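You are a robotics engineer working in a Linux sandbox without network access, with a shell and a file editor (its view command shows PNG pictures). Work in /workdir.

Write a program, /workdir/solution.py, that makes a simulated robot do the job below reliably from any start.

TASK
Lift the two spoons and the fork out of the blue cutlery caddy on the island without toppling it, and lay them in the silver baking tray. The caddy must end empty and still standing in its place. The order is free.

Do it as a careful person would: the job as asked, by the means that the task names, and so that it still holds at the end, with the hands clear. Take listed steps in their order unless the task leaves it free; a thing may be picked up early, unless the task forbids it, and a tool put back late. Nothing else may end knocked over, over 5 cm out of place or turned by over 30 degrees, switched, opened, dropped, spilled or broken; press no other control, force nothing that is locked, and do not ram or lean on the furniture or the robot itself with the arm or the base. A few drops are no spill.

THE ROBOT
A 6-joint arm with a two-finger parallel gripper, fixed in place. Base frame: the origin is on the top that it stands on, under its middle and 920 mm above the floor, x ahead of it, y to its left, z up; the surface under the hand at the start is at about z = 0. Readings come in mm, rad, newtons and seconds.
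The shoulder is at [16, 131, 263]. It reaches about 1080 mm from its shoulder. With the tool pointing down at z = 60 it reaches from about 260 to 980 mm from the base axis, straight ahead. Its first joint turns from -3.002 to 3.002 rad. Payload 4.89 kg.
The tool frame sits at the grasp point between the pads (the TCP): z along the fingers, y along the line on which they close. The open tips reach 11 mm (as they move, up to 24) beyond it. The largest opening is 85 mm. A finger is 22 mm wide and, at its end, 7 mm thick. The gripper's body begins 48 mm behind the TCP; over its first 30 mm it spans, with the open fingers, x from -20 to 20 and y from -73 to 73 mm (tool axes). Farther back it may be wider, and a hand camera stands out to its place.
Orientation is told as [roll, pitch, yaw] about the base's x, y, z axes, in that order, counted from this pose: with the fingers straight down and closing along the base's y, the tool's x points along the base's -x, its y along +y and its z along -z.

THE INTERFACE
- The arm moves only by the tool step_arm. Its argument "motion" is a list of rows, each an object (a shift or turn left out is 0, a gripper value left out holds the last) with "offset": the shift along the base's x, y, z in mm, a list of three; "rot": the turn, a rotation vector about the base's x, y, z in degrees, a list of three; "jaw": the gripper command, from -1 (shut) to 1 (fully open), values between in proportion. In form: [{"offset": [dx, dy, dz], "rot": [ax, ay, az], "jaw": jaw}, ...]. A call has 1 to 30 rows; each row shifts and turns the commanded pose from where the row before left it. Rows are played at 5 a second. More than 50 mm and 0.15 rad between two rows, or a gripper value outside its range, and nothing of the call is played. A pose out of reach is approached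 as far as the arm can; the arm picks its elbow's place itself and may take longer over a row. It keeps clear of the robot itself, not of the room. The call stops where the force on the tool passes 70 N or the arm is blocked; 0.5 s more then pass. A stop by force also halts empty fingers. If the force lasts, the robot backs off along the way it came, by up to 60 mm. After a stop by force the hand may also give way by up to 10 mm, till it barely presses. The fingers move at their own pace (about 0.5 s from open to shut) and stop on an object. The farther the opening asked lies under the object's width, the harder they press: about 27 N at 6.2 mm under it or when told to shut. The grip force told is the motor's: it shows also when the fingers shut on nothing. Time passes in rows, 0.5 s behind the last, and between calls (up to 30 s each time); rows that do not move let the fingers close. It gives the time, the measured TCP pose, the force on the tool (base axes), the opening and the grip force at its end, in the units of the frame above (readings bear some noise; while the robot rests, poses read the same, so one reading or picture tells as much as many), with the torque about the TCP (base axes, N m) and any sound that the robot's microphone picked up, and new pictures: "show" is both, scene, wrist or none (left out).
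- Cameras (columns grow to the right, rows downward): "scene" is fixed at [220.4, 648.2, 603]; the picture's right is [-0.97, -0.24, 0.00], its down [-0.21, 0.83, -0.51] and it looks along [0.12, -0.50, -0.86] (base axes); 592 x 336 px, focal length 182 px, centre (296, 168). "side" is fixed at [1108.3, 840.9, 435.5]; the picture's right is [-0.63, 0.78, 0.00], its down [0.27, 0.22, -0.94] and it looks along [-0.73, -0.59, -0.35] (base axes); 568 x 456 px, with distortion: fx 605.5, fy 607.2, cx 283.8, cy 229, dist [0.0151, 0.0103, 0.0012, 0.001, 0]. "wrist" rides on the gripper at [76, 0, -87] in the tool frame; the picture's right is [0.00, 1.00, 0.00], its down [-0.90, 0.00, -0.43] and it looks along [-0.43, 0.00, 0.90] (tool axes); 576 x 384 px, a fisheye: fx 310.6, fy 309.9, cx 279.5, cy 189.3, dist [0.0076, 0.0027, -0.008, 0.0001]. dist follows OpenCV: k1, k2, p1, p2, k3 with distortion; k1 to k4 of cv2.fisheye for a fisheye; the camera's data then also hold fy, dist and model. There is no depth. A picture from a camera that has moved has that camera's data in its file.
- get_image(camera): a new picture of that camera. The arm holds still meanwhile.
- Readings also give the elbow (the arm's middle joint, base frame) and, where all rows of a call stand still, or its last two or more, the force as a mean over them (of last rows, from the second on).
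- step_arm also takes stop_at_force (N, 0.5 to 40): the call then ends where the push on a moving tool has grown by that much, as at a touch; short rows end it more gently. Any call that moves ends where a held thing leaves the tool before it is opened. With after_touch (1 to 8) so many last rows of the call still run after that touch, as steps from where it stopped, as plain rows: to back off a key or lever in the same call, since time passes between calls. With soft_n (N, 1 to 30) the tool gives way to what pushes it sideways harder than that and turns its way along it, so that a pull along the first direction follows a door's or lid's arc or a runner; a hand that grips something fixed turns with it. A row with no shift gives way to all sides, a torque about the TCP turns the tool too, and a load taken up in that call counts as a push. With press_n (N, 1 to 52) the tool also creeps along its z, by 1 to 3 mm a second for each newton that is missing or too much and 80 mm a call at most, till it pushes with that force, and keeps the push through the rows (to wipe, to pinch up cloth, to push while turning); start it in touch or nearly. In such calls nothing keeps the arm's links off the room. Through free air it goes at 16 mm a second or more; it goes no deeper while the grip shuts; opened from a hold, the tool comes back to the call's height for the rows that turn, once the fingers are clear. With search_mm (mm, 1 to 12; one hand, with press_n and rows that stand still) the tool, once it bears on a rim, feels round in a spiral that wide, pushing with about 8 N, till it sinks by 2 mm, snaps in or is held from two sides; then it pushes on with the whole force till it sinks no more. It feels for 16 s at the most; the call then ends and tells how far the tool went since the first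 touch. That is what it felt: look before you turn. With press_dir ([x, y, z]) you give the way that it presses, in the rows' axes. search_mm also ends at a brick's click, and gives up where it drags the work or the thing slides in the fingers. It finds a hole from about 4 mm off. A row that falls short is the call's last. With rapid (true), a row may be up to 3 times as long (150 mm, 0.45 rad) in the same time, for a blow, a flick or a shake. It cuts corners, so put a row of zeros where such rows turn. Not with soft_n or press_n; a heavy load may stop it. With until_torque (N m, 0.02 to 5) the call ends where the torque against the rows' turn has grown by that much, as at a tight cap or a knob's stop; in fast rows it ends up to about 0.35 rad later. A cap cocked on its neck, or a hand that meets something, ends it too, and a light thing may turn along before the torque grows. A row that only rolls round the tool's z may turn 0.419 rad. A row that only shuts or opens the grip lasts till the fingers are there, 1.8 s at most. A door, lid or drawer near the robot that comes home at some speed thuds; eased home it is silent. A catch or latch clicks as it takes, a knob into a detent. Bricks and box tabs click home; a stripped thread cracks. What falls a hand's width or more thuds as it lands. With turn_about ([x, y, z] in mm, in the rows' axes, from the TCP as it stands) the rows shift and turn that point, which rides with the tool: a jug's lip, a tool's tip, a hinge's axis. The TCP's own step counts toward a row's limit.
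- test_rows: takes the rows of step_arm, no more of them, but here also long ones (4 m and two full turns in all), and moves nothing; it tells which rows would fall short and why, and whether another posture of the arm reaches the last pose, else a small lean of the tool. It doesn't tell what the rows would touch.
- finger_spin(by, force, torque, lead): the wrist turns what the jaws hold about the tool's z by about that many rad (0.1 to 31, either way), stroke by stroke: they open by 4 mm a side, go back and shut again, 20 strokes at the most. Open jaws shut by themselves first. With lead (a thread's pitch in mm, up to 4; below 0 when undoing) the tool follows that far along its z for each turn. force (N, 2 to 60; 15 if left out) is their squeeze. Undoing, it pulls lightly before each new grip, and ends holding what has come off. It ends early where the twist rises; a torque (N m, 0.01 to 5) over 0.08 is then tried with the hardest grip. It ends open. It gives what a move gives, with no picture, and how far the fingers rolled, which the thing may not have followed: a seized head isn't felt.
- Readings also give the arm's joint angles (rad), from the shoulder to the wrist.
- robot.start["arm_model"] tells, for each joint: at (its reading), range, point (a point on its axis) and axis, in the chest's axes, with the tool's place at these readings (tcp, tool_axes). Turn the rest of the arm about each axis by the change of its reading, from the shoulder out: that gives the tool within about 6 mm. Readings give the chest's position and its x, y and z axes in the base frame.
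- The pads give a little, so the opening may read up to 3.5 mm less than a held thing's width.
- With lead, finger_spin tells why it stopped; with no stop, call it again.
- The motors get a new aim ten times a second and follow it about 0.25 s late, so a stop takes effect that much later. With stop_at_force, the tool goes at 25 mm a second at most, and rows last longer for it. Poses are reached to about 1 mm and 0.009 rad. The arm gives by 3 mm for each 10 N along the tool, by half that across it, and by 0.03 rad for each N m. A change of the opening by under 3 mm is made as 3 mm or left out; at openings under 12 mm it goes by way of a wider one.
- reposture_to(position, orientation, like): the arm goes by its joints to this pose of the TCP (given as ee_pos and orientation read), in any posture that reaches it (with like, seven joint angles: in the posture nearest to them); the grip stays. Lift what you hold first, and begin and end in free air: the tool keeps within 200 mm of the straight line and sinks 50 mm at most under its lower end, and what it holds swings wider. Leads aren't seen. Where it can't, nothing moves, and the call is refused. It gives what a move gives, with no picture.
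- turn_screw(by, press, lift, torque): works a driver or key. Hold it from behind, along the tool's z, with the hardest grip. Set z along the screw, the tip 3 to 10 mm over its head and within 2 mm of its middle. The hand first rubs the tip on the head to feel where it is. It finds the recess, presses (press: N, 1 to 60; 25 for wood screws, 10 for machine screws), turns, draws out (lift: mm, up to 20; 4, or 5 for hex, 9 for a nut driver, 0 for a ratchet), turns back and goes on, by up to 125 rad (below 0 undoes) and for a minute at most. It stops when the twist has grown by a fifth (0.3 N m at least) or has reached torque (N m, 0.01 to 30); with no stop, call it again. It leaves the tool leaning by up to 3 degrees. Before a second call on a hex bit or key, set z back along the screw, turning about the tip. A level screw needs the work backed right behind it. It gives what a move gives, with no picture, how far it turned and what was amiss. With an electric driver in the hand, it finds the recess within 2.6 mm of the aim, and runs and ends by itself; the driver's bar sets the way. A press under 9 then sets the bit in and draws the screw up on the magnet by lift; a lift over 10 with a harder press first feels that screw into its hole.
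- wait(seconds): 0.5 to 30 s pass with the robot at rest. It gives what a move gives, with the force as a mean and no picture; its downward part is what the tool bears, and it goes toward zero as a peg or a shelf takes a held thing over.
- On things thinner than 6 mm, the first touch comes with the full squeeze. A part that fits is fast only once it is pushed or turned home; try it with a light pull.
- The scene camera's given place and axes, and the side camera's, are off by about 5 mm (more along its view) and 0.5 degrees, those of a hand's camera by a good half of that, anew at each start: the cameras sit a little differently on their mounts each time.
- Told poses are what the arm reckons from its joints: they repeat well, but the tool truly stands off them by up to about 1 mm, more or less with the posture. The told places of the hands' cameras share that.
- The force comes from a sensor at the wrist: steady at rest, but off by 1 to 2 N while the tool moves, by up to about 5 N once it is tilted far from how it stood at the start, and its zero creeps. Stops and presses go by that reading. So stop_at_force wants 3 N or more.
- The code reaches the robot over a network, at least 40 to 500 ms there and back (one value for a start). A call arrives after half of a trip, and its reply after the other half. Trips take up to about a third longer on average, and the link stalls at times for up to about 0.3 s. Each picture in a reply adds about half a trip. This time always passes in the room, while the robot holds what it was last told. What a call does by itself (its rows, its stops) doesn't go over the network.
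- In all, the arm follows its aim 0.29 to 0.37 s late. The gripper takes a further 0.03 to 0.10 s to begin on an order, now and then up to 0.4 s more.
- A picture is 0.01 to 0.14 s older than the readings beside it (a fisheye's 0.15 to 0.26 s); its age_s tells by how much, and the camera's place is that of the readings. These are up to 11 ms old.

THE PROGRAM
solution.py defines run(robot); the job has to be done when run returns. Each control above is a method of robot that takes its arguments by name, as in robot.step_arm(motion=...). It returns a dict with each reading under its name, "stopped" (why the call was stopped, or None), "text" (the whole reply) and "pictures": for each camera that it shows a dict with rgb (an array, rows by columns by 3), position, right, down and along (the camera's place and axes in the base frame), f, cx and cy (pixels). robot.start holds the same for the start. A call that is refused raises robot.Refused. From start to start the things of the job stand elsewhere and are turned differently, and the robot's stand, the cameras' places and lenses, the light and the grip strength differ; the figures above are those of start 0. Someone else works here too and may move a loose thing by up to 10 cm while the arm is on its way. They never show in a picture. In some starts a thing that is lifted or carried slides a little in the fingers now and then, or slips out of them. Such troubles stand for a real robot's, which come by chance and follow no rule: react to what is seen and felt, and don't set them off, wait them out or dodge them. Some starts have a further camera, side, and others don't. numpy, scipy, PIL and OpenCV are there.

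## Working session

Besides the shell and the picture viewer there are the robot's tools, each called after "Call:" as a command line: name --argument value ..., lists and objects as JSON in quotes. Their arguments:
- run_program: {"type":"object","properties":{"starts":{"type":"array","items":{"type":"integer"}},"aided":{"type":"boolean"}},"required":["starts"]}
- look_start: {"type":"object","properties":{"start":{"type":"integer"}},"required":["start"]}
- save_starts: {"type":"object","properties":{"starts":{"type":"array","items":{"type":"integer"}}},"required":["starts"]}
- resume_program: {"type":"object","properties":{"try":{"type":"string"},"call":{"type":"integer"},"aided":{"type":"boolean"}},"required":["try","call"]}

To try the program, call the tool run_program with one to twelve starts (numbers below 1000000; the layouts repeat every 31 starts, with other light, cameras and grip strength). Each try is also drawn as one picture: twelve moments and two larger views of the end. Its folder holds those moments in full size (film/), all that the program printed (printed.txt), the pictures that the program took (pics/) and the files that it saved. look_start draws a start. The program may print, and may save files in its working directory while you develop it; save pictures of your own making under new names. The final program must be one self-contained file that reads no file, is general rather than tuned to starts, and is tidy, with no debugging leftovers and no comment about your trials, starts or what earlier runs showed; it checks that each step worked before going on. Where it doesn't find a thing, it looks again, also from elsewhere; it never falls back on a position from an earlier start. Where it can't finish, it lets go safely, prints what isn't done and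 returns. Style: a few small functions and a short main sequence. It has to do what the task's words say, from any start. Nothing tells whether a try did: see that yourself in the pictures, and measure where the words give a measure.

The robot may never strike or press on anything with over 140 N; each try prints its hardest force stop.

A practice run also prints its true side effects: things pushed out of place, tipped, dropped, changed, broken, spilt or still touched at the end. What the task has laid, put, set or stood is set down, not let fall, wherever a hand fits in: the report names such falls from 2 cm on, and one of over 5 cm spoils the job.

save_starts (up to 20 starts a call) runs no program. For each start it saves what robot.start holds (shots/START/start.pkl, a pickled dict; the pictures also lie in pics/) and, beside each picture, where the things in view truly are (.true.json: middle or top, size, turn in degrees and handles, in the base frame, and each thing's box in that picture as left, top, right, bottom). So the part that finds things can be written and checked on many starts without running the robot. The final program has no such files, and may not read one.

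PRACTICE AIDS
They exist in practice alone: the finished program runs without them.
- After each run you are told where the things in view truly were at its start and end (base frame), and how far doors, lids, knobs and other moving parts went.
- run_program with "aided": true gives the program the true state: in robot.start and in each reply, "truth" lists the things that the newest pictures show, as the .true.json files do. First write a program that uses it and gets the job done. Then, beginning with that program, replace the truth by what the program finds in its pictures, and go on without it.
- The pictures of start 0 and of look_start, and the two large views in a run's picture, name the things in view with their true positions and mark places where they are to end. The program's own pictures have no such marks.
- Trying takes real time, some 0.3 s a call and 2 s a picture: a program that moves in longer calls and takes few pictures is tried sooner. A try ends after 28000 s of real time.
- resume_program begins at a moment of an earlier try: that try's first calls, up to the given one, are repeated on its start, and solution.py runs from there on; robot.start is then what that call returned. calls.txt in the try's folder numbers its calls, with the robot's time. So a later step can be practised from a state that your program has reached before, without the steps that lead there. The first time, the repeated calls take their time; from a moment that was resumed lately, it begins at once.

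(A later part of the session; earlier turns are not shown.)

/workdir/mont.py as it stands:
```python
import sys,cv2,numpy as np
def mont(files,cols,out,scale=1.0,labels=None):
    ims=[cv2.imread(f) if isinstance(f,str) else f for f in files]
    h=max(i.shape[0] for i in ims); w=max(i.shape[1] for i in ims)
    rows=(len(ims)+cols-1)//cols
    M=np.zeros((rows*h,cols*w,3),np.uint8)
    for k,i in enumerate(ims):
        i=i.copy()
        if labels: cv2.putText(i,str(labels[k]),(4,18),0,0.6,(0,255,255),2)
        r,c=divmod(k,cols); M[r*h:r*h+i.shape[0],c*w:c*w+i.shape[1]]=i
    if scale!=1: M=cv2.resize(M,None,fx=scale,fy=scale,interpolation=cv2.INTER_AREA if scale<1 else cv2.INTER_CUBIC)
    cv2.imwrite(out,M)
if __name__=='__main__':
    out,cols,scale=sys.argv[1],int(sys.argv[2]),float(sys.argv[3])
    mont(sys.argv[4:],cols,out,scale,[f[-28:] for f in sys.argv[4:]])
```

Call:
run_program --starts '[0]' --aided true

```text
start 0: the program ran to its end; ended at 33 s after 33 calls; force stops 0; side effects: none; picture: runs/003_start0/film.png
truly, at the start (base frame, mm): spoon middle [646.0, 352.0, 101.0], turned 93.0 degrees; baking tray middle [360.0, 466.0, 9.0], turned -6.0 degrees; spoon middle [650.0, 291.0, 93.0], turned 93.0 degrees; fork middle [708.0, 260.0, 100.0], turned -88.0 degrees; cutlery caddy middle [677.0, 305.0, 74.0], turned -177.0 degrees; mug middle [357.0, 68.0, 49.0], turned 135.0 degrees
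truly, at the end (base frame, mm): spoon middle [646.0, 352.0, 101.0], turned 93.0 degrees; baking tray middle [360.0, 466.0, 9.0], turned -6.0 degrees; spoon middle [650.0, 291.0, 93.0], turned 93.0 degrees; fork middle [708.0, 260.0, 100.0], turned -88.0 degrees; cutlery caddy middle [677.0, 305.0, 74.0], turned -177.0 degrees
, 1.618]
force: [-0.4, -0.4, 0.1]
wrist_torque: [0.06, -0.05, 0.01]
width: 85.3
finger_force: 0.0
joint angles: [0.264, 0.482, 0.0, 1.365, 1.848, 1.574, -1.354]
elbow: [248.2, 58.1, 640.0]
joints allow a turn about the tool's z of: [4.363, -1.571]
chest position: [-0.1, -0.1, 262.9]
chest axes: [[1.0, 0.0, 0.0], [0.0, 1.0, 0.0], [0.0, 0.0, 1.0]]
move [679. 260. 283.] err [ 0.7 -0.2  0.6] 0.13 None 26.4 [0.068, 0.41, 0.0, 1.532, 1.95, 1.222, -1.555] [1.4, -0.5, -0.1]
t: 26.4
ee_pos: [680.1, 259.3, 283.7]
orientation: [-0.002, -0.349, 1.625]
force: [1.4, -0.5, -0.1]
wrist_torque: [0.08, 0.19, 0.04]
width: 85.3
finger_force: 0.0
joint angles: [0.068, 0.41, 0.0, 1.532, 1.95, 1.222, -1.555]
elbow: [229.1, 17.9, 653.0]
joints allow a turn about the tool's z of: [4.538, -1.396]
chest position: [-0.1, -0.1, 262.9]
chest axes: [[1.0, -0.0001, 0.0], [0.0001, 1.0, 0.0], [0.0, 0.0, 1.0]]
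move [682. 202. 268.] err [-0.4  0.  -0.3] 0.28 None 27.9 [-0.14, 0.417, 0.0, 1.634, 1.887, 0.89, -1.822] [4.2, -1.5, 0.2]
t: 27.9
ee_pos: [682.0, 202.1, 268.1]
orientation: [0.005, -0.698, 1.623]
force: [4.2, -1.5, 0.2]
wrist_torque: [0.14, 0.47, 0.33]
width: 85.3
finger_force: 0.1
joint angles: [-0.14, 0.417, 0.0, 1.634, 1.887, 0.89, -1.822]
elbow: [232.0, -17.1, 650.9]
joints allow a turn about the tool's z of: [4.887, -1.222]
chest position: [-0.1, -0.1, 262.9]
chest axes: [[1.0, -0.0001, 0.0], [0.0001, 1.0, 0.0], [0.0, 0.0, 1.0]]
move [677. 305. 291.] err [-0.2 -0.1  0.6] 0.17 None 30.3 [0.262, 0.483, 0.0, 1.358, 1.841, 1.567, -2.149] [0.0, -0.8, 0.1]
t: 30.3
ee_pos: [677.3, 304.5, 291.9]
orientation: [0.0, -0.003, 2.409]
force: [0.0, -0.8, 0.1]
wrist_torque: [0.14, -0.01, 0.0]
width: 85.3
finger_force: 0.2
joint angles: [0.262, 0.483, 0.0, 1.358, 1.841, 1.567, -2.149]
elbow: [249.0, 57.9, 639.1]
joints allow a turn about the tool's z of: [5.061, -0.873]
chest position: [-0.1, -0.1, 262.9]
chest axes: [[1.0, 0.0001, 0.0], [-0.0001, 1.0, 0.0], [0.0, 0.0, 1.0]]
move [678. 305. 291.] err [ 0.   0.4 -0.5] 0.23 None 32.4 [0.262, 0.485, 0.0, 1.36, 1.845, 1.567, -2.932] [0.2, -0.2, 0.2]
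t: 32.4
ee_pos: [677.7, 305.4, 290.8]
orientation: [-0.004, 0.0, -3.089]
force: [0.2, -0.2, 0.2]
wrist_torque: [0.04, 0.03, -0.01]
width: 85.3
finger_force: 0.0
joint angles: [0.262, 0.485, 0.0, 1.36, 1.845, 1.567, -2.932]
elbow: [249.9, 57.8, 639.0]
joints allow a turn about the tool's z of: [5.934, 0.0]
chest position: [-0.1, -0.1, 262.9]
chest axes: [[1.0, 0.0, 0.0], [0.0, 1.0, 0.0], [0.0, 0.0, 1.0]]
```

```bash
cd /workdir; ls runs/003_start0 runs/003_start0/pics; head -c 2500 runs/003_start0/printed.txt; grep ^move runs/003_start0/printed.txt; cat runs/003_start0/calls.txt | head; python3 - <<'E'
import pickle,cv2,numpy as np
from mont import mont
S=pickle.load(open('runs/003_start0/shots.pkl','rb'))
ims=[cv2.cvtColor(s[4]['rgb'],cv2.COLOR_RGB2BGR)[20:340,110:450] for s in S]
mont(ims,4,'v/a.png',1.4,[f'{s[0]:.0f} {s[1]}' for s in S])
for s in S: print(s[3]['position']-s[4]['position'],s[3]['age_s'],np.abs(s[3]['rgb'].astype(int)-s[4]['rgb']).mean())
E
```

```text
runs/003_start0:
calls.txt
film
film.png
pics
printed.txt
shots.pkl
solution.py

runs/003_start0/pics:
000_scene.json
000_scene.png
000_side.json
000_side.png
000_wrist.json
000_wrist.png
002_wrist.json
002_wrist.png
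003_wrist.json
003_wrist.png
004_wrist.json
004_wrist.png
005_wrist.json
005_wrist.png
006_wrist.json
006_wrist.png
008_wrist.json
008_wrist.png
009_wrist.json
009_wrist.png
010_wrist.json
010_wrist.png
011_wrist.json
011_wrist.png
012_wrist.json
012_wrist.png
013_wrist.json
013_wrist.png
015_wrist.json
015_wrist.png
016_wrist.json
016_wrist.png
017_wrist.json
017_wrist.png
018_wrist.json
018_wrist.png
019_wrist.json
019_wrist.png
020_wrist.json
020_wrist.png
022_wrist.json
022_wrist.png
023_wrist.json
023_wrist.png
024_wrist.json
024_wrist.png
025_wrist.json
025_wrist.png
026_wrist.json
026_wrist.png
027_wrist.json
027_wrist.png
029_wrist.json
029_wrist.png
030_wrist.json
030_wrist.png
031_wrist.json
031_wrist.png
032_wrist.json
032_wrist.png
033_wrist.json
033_wrist.png
034_wrist.json
034_wrist.png
036_wrist.json
036_wrist.png
037_wrist.json
037_wrist.png
038_wrist.json
038_wrist.png
[{'name': 'spoon', 'centre': [646.0, 352.0, 101.0], 'size': [191.0, 40.0, 8.0], 'yaw': 93.0, 'tilt': 94, 'foot_top_z': [6.0, 196.0]}, {'name': 'baking tray', 'centre': [360.0, 466.0, 9.0], 'size': [390.0, 270.0, 18.0], 'yaw': -6.0, 'tilt': 0, 'foot_top_z': [0.0, 18.0]}, {'name': 'spoon', 'centre': [650.0, 291.0, 93.0], 'size': [191.0, 40.0, 8.0], 'yaw': 93.0, 'tilt': 113, 'foot_top_z': [4.0, 182.0]}, {'name': 'fork', 'centre': [708.0, 260.0, 100.0], 'size': [190.0, 25.0, 4.0], 'yaw': -88.0, 'tilt': 83, 'foot_top_z': [6.0, 195.0]}, {'name': 'cutlery caddy', 'centre': [677.0, 305.0, 74.0], 'size': [120.0, 120.0, 148.0], 'yaw': -177.0, 'tilt': 0, 'foot_top_z': [0.0, 148.0]}, {'name': 'mug', 'centre': [357.0, 68.0, 49.0], 'size': [119.0, 80.0, 97.0], 'yaw': 135.0, 'tilt': 0, 'foot_top_z': [0.0, 97.0], 'handles': [[320.0, 105.0, 55.0]]}]
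move [459. 276. 350.] err [0.  0.1 0.2] 0.0 None 1.1 [0.325, -0.031, 0.0, 1.85, 1.819, 1.571, 0.325] [0.0, -0.2, 0.2]
move [732. 308. 309.] err [ 0.3  0.  -0.3] 0.22 None 3.2 [0.223, 0.946, 0.0, 0.473, 0.993, 1.499, 0.155] [-0.5, 0.1, -0.4]
t: 3.2
ee_pos: [731.8, 307.9, 309.0]
orientation: [0.002, 0.433, 0.054]
force: [-0.5, 0.1, -0.4]
wrist_torque: [0.0, -0.02, 0.01]
width: 85.3
finger_force: 0.1
joint angles: [0.223, 0.946, 0.0, 0.473, 0.993, 1.499, 0.155]
elbow: [395.1, 83.2, 511.1]
joints allow a turn about the tool's z of: [2.793, -3.142]
chest position: [-0.1, -0.1, 262.9]
chest axes: [[1.0, 0.0, 0.0], [0.0, 1.0, 0.0], [0.0, 0.0, 1.0]]
move [676. 305. 291.] err [0.1 0.4 0.4] 0.3 None 4.9 [0.262, 0.483, 0.0, 1.36, 1.841, 1.567, 0.211] [0.2, 0.4, 0.1]
t: 4.9
ee_pos: [676.4, 305.4, 291.7]
orientation: [0.003, 0.004, 0.051]
force: [0.2, 0.4, 0.1]
wrist_torque: [-0.04, 0.02, 0.0]
width: 85.3
finger_force: 0.0
joint angles: [0.262, 0.483, 0.0, 1.36, 1.841, 1.567, 0.211]
elbow: [249.0, 58.1, 639.1]
joints allow a turn about the tool's z of: [2.793, -3.142]
chest position: [-0.1, -0.1, 262.9]
chest axes: [[1.0, 0.0, 0.0], [0.0, 1.0, 0.0], [0.0, 0.0, 1.0]]
move [632. 303. 283.] err [-0.8  0.3  0.1] 0.12 None 6.3 [0.314, 0.288, 0.0, 1.798, 2.423, 1.662, 0.246] [0.3, -0.6, 0.5]
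t: 6.3
ee_pos: [630.7, 302.9, 283.2]
orientation: [-0.002, -0.349, 0.052]
force: [0.3, -0.6, 0.5]
wrist_torque: [0.09, 0.07, 0.02]
width: 85.3
finger_force: 0.0
joint angles: [0.314, 0.288, 0.0, 1.798, 2.423, 1.662, 0.246]
elbow: [172.9, 44.0, 670.1]
joints allow a turn about the tool's z of: [2.793, -3.316]
chest position: [-0.1, -0.1, 262.9]
chest axes: [[1move [459. 276. 350.] err [0.  0.1 0.2] 0.0 None 1.1 [0.325, -0.031, 0.0, 1.85, 1.819, 1.571, 0.325] [0.0, -0.2, 0.2]
move [732. 308. 309.] err [ 0.3  0.  -0.3] 0.22 None 3.2 [0.223, 0.946, 0.0, 0.473, 0.993, 1.499, 0.155] [-0.5, 0.1, -0.4]
move [676. 305. 291.] err [0.1 0.4 0.4] 0.3 None 4.9 [0.262, 0.483, 0.0, 1.36, 1.841, 1.567, 0.211] [0.2, 0.4, 0.1]
move [632. 303. 283.] err [-0.8  0.3  0.1] 0.12 None 6.3 [0.314, 0.288, 0.0, 1.798, 2.423, 1.662, 0.246] [0.3, -0.6, 0.5]
move [574. 300. 268.] err [-0.2 -0.3 -0. ] 0.14 None 7.8 [0.387, 0.225, 0.0, 2.159, 3.053, 1.785, 0.262] [0.8, -0.6, 0.8]
move [643. 335. 283.] err [-0.1  0.2  0.2] 0.25 None 10.0 [0.438, 0.431, 0.0, 1.541, 2.115, 1.895, 1.147] [-1.4, -0.2, 0.6]
move [677. 306. 291.] err [-0.1  0.1 -0.5] 0.09 None 12.4 [0.264, 0.485, 0.0, 1.36, 1.845, 1.571, 1.784] [-0.6, -0.3, 0.7]
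move [675. 350. 283.] err [0.1 0.1 0.4] 0.32 None 13.8 [0.436, 0.637, 0.0, 1.14, 1.644, 1.892, 1.972] [-2.3, 0.6, 0.2]
move [672. 408. 268.] err [-0.4 -0.2 -0.3] 0.14 None 15.4 [0.588, 0.897, 0.0, 0.763, 1.253, 2.157, 2.234] [-2.7, -0.3, -0.7]
move [677. 305. 291.] err [0.6 0.3 0.1] 0.38 None 17.9 [0.262, 0.482, 0.0, 1.363, 1.848, 1.566, 1.0] [0.2, 0.0, -0.6]
move [677. 305. 291.] err [ 0.9 -0.6 -0.3] 0.36 None 21.1 [0.264, 0.483, 0.0, 1.361, 1.848, 1.576, -0.578] [-0.1, 0.6, 0.2]
move [647. 271. 283.] err [0.1 0.3 0.3] 0.24 None 22.6 [0.14, 0.272, 0.0, 1.801, 2.349, 1.347, -0.67] [2.4, -0.2, 0.3]
move [677. 304. 291.] err [-0.5 -0.2 -0.4] 0.36 None 24.9 [0.264, 0.482, 0.0, 1.365, 1.848, 1.574, -1.354] [-0.4, -0.4, 0.1]
move [679. 260. 283.] err [ 0.7 -0.2  0.6] 0.13 None 26.4 [0.068, 0.41, 0.0, 1.532, 1.95, 1.222, -1.555] [1.4, -0.5, -0.1]
move [682. 202. 268.] err [-0.4  0.  -0.3] 0.28 None 27.9 [-0.14, 0.417, 0.0, 1.634, 1.887, 0.89, -1.822] [4.2, -1.5, 0.2]
move [677. 305. 291.] err [-0.2 -0.1  0.6] 0.17 None 30.3 [0.262, 0.483, 0.0, 1.358, 1.841, 1.567, -2.149] [0.0, -0.8, 0.1]
move [678. 305. 291.] err [ 0.   0.4 -0.5] 0.23 None 32.4 [0.262, 0.485, 0.0, 1.36, 1.845, 1.567, -2.932] [0.2, -0.2, 0.2]
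1 1.1 s step_arm
2 3.2 s step_arm
3 3.3 s get_image
4 4.9 s step_arm
5 5.0 s get_image
6 6.3 s step_arm
7 6.4 s get_image
8 7.8 s step_arm
9 7.9 s get_image
10 10.0 s step_arm
[ 0.1  0.  -0.2] 0.197 10.84546199845679
[0.2 0.  0.3] 0.174 10.201566719714506
[0.1 0.  0. ] 0.184 7.509345160590278
[0. 0. 0.] 0.181 9.332988220968364
[0. 0. 0.] 0.17 5.114009150752315
[-0.1 -0.1  0. ] 0.179 10.88026710792824
[ 0.1 -0.1  0.1] 0.189 7.934651692708333
[ 0.1  0.3 -0.3] 0.196 2.749825183256173
[ 0.   0.1 -0.1] 0.185 9.143544138213734
[0. 0. 0.] 0.2 5.303778754340278
[0.  0.1 0. ] 0.18 6.654453607253086
[0. 0. 0.] 0.179 2.8308482228973766
[-0.2  0.   0. ] 0.189 13.416791751060957
[-0.1  0.   0. ] 0.186 8.0177001953125
[0.  0.  0.1] 0.186 4.362010814525463
[0.  0.1 0. ] 0.184 4.788513937114198
```

View /workdir/v/a.png

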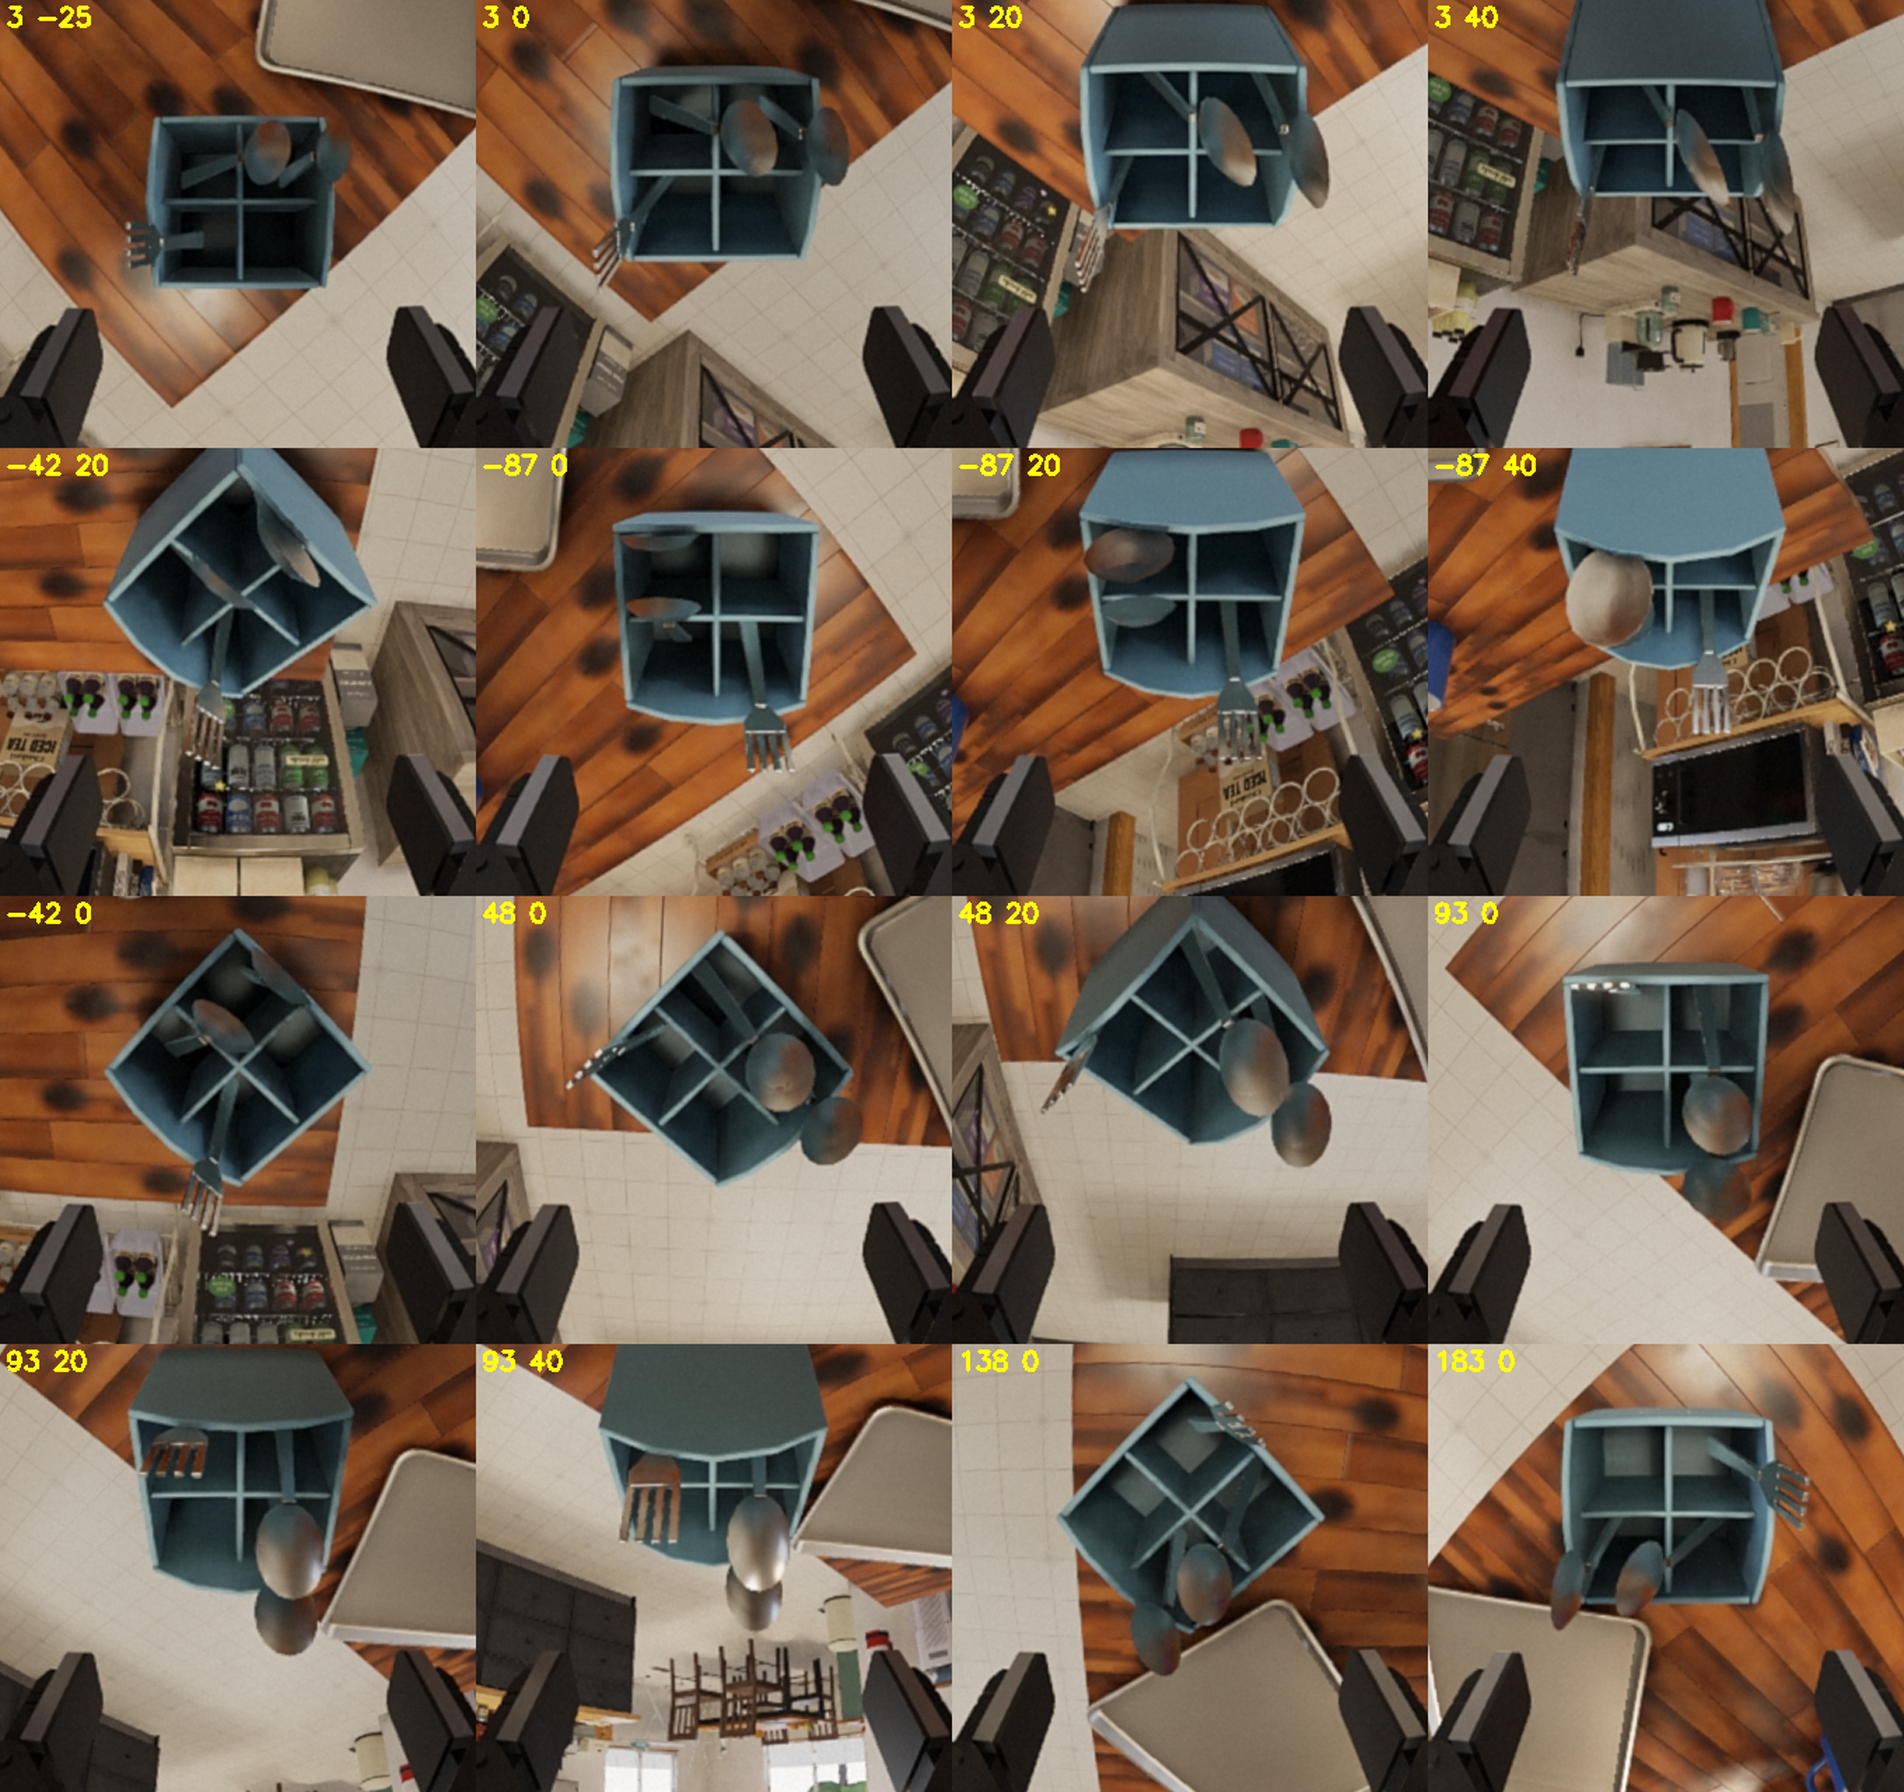

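```bash
cd /workdir; cat > solution.py <<'E'
import numpy as np, pickle
from scipy.spatial.transform import Rotation as Rot
R0=np.diag([-1.,1,-1]); UP=np.array([0,0,1.])
def unit(v): return np.asarray(v,float)/np.linalg.norm(v)
def wrap(a): return (a+np.pi)%(2*np.pi)-np.pi
def pose(r): return np.array(r['ee_pos'],float), Rot.from_euler('xyz',r['orientation']).as_matrix()@R0
def toolR(yaw,tilt): return Rot.from_euler('ZY',[yaw,-np.radians(tilt)]).as_matrix()@R0
def split(p,R):
    ax=np.cross(-UP,R[:,2]); sw=ax/max(np.linalg.norm(ax),1e-9)*np.arccos(np.clip(-R[2,2],-1,1))
    M=Rot.from_rotvec(-sw).as_matrix()@R@R0
    az=np.arctan2(p[1],p[0])
    return np.r_[p,sw,az+wrap(np.arctan2(M[1,0],M[0,0])-az)]
class A:
    def __init__(s,robot): s.robot=robot; s.r=robot.start; s.shots=[]
    def move(s,p,R,w=None,show=None,step=45,**kw):
        q0=split(*pose(s.r)); q1=split(np.array(p,float),R)
        n=int(max(1,np.ceil(np.linalg.norm((q1-q0)[:3])/step),np.ceil((np.linalg.norm((q1-q0)[3:6])+abs(q1[6]-q0[6]))/0.14)))
        Q=np.linspace(q0,q1,n+1); Rs=Rot.from_rotvec(Q[:,3:6])*Rot.from_euler('z',Q[:,6])
        rows=[{'offset':(Q[i+1,:3]-Q[i,:3]).tolist(),'rot':np.degrees((Rs[i+1]*Rs[i].inv()).as_rotvec()).tolist()} for i in range(n)]
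        if w is not None: rows[0]['jaw']=w/42.5-1
        while rows:
            s.r=s.robot.step_arm(motion=rows[:30],**kw); rows=rows[30:]
            if s.r['stopped']: break
        p1,R1=pose(s.r)
        print('move',np.round(p),'err',np.round(p1-p,1),round(np.degrees(Rot.from_matrix(R@R1.T).magnitude()),2),s.r['stopped'],s.r['t'],s.r['joint angles'],s.r['force'],s.r['wrist_torque'],s.r['width'],s.r['finger_force'],[l for l in s.r['text'].split('\n') if 'sound' in l or 'hear' in l])
        if s.r['stopped']: print(s.r['text'])
        return s.r
    def jaw(s,w):
        s.r=s.robot.step_arm(motion=[{'jaw':w/42.5-1}]); print('jaw',w,s.r['width'],s.r['finger_force'],s.r['force'],s.r['wrist_torque'],s.r['ee_pos'])
    def truth(s,tag):
        r=s.robot.step_arm(motion=[{}],show='both'); s.r=r
        T=r['truth']; s.shots.append((tag,r))
        print('  T',tag,[(t['name'][-5:],t['centre'],t.get('yaw'),t.get('tilt')) for t in T if 'size' in t])
        return T
def run(robot):
    a=A(robot)
    known={}
    def upd(T):
        for t in T:
            if t['name'] in('cutlery caddy','baking tray'): known[t['name']]=t
        return T
    upd(robot.start['truth'])
    p,R=pose(a.r); a.move([p[0],p[1],350],R)
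    for k in range(5):
        c=np.array(known['cutlery caddy']['centre']); az=np.arctan2(c[1],c[0])
        a.move([c[0],c[1],300],toolR(az,0),85)
        T=upd(a.truth('caddy'))
        c=np.array(known['cutlery caddy']['centre'])
        P=[t for t in T if t['name'] in('spoon','fork') and np.linalg.norm(np.array(t['centre'])-c)<90 and t['centre'][2]>60]
        if not P: break
        t=max(P,key=lambda t:t['foot_top_z'][1])
        y=np.radians(t['yaw']); lean=np.radians(abs(t['tilt']-90)); h=np.array([np.cos(y),np.sin(y),0])
        ax=h*np.sin(lean)+UP*np.cos(lean); w=np.cross(UP,h)
        if w@c<0: w=-w
        z=unit(-ax+w); x=unit(-ax-w); R=np.c_[x,np.cross(z,x),z]
        g=np.array(t['centre'])+ax*(95-28)
        tcp=g-z*10
        a.move(tcp+ax*70,R,30); a.truth('pre')
        a.move(tcp,R,step=20,stop_at_force=6); a.truth('at')
        a.jaw(0); a.truth('grip')
        a.move(tcp+unit(ax+UP)*175,R,step=25); T=upd(a.truth('lifted'))
        tr=known['baking tray']; ty=np.radians(tr['yaw']); tc=np.array(tr['centre']); taz=np.arctan2(tc[1],tc[0])
        if abs(wrap(ty-taz))>np.pi/2: ty+=np.pi
        u=np.array([np.cos(ty),np.sin(ty),0]); v=np.cross(UP,u)
        R=toolR(ty,-45); g=tc+u*60+v*(k%3-1)*62; 
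        g[2]=200; a.move(g-R[:,2]*10,R); T=upd(a.truth('over'))
        tc=np.array(known['baking tray']['centre']); g=tc+u*60+v*(k%3-1)*62
        g[2]=40; a.move(g-R[:,2]*10,R); a.truth('low')
        g[2]=15; a.move(g-R[:,2]*10,R,step=5,stop_at_force=4); a.truth('down')
        a.jaw(55); a.truth('open')
        g[2]=180; a.move(g-R[:,2]*10,R); a.truth('away')
    pickle.dump(a.shots,open('shots.pkl','wb'))
E
```

```text
(no output)
```

Call:
run_program --starts '[0]' --aided true

```text
start 0: the program ran to its end; ended at 99 s after 63 calls; force stops 0; side effects: none; picture: runs/004_start0/film.png
truly, at the start (base frame, mm): spoon middle [646.0, 352.0, 101.0], turned 93.0 degrees; baking tray middle [360.0, 466.0, 9.0], turned -6.0 degrees; spoon middle [650.0, 291.0, 93.0], turned 93.0 degrees; fork middle [708.0, 260.0, 100.0], turned -88.0 degrees; cutlery caddy middle [677.0, 305.0, 74.0], turned -177.0 degrees; mug middle [357.0, 68.0, 49.0], turned 135.0 degrees
truly, at the end (base frame, mm): spoon middle [324.0, 399.0, 8.0], turned -8.0 degrees; baking tray middle [360.0, 466.0, 9.0], turned -6.0 degrees; spoon middle [358.0, 519.0, 8.0], turned -4.0 degrees; fork middle [353.0, 467.0, 15.0], turned -6.0 degrees; cutlery caddy middle [678.0, 305.0, 74.0], turned -177.0 degrees
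move [433. 521.  47.] err [-0.1  0.4 -0.4] 0.29 None 86.4 [0.565, 0.925, 0.0, 1.302, 1.56, 1.119, 0.513] [0.9, -0.5, -1.9] [0.06, 0.27, -0.04] 8.1 27.2 []
  T low [('spoon', [324.0, 399.0, 8.0], -8.0, 0), (' tray', [360.0, 466.0, 9.0], -6.0, 0), ('spoon', [359.0, 528.0, 40.0], -6.0, 91), ('fork', [353.0, 467.0, 15.0], -6.0, 90), ('caddy', [678.0, 305.0, 74.0], -177.0, 0)]
move [433. 521.  22.] err [ 0.6 -1.1  8.8] 0.22 stopped in row 5: the force on the tool changed by as much as was asked; the commanded pose now lies on the row's line, as far along as the tool got 89.1 [0.564, 0.949, 0.0, 1.304, 1.585, 1.119, 0.51] [1.1, -0.8, -0.2] [0.09, 0.21, -0.07] 8.1 26.8 []
t: 89.1
ee_pos: [433.8, 519.5, 30.9]
orientation: [-0.005, 0.787, -0.108]
force: [1.1, -0.8, -0.2]
wrist_torque: [0.09, 0.21, -0.07]
width: 8.1
finger_force: 26.8
joint angles: [0.564, 0.949, 0.0, 1.304, 1.585, 1.119, 0.51]
elbow: [348.0, 190.0, 511.1]
joints allow a turn about the tool's z of: [2.443, -3.491]
chest position: [-0.1, -0.1, 262.9]
chest axes: [[1.0, 0.0, 0.0], [0.0, 1.0, 0.0], [0.0, 0.0, 1.0]]
stopped in row 5: the force on the tool changed by as much as was asked; the commanded pose now lies on the row's line, as far along as the tool got
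  T down [('spoon', [324.0, 399.0, 8.0], -8.0, 0), (' tray', [360.0, 466.0, 9.0], -6.0, 0), ('spoon', [359.0, 527.0, 24.0], -6.0, 91), ('fork', [353.0, 467.0, 15.0], -6.0, 90), ('caddy', [678.0, 305.0, 74.0], -177.0, 0)]
jaw 55 55.7 0.0 [1.0, -0.6, -1.6] [0.07, 0.31, -0.05] [433.1, 519.7, 30.6]
  T open [('spoon', [324.0, 399.0, 8.0], -8.0, 0), (' tray', [360.0, 466.0, 9.0], -6.0, 0), ('spoon', [358.0, 519.0, 8.0], -4.0, 0), ('fork', [353.0, 467.0, 15.0], -6.0, 90), ('caddy', [678.0, 305.0, 74.0], -177.0, 0)]
move [433. 521. 187.] err [ 0.1 -0.1  0.5] 0.41 None 93.9 [0.562, 0.745, 0.0, 1.232, 1.314, 1.112, 0.506] [0.7, -0.6, -1.2] [0.08, 0.26, -0.08] 55.7 0.0 []
  T away [('spoon', [324.0, 399.0, 8.0], -8.0, 0), (' tray', [360.0, 466.0, 9.0], -6.0, 0), ('spoon', [358.0, 519.0, 8.0], -4.0, 0), ('fork', [353.0, 467.0, 15.0], -6.0, 90), ('caddy', [678.0, 305.0, 74.0], -177.0, 0)]
move [678. 305. 300.] err [ 0.  -0.4  0.1] 0.21 None 97.7 [0.264, 0.48, 0.0, 1.344, 1.826, 1.574, -0.159] [0.2, 0.2, 0.4] [-0.02, 0.04, -0.01] 85.3 0.0 []
  T caddy [('spoon', [324.0, 399.0, 8.0], -8.0, 0), (' tray', [360.0, 466.0, 9.0], -6.0, 0), ('spoon', [358.0, 519.0, 8.0], -4.0, 0), ('fork', [353.0, 467.0, 15.0], -6.0, 90), ('caddy', [678.0, 305.0, 74.0], -177.0, 0)]
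```

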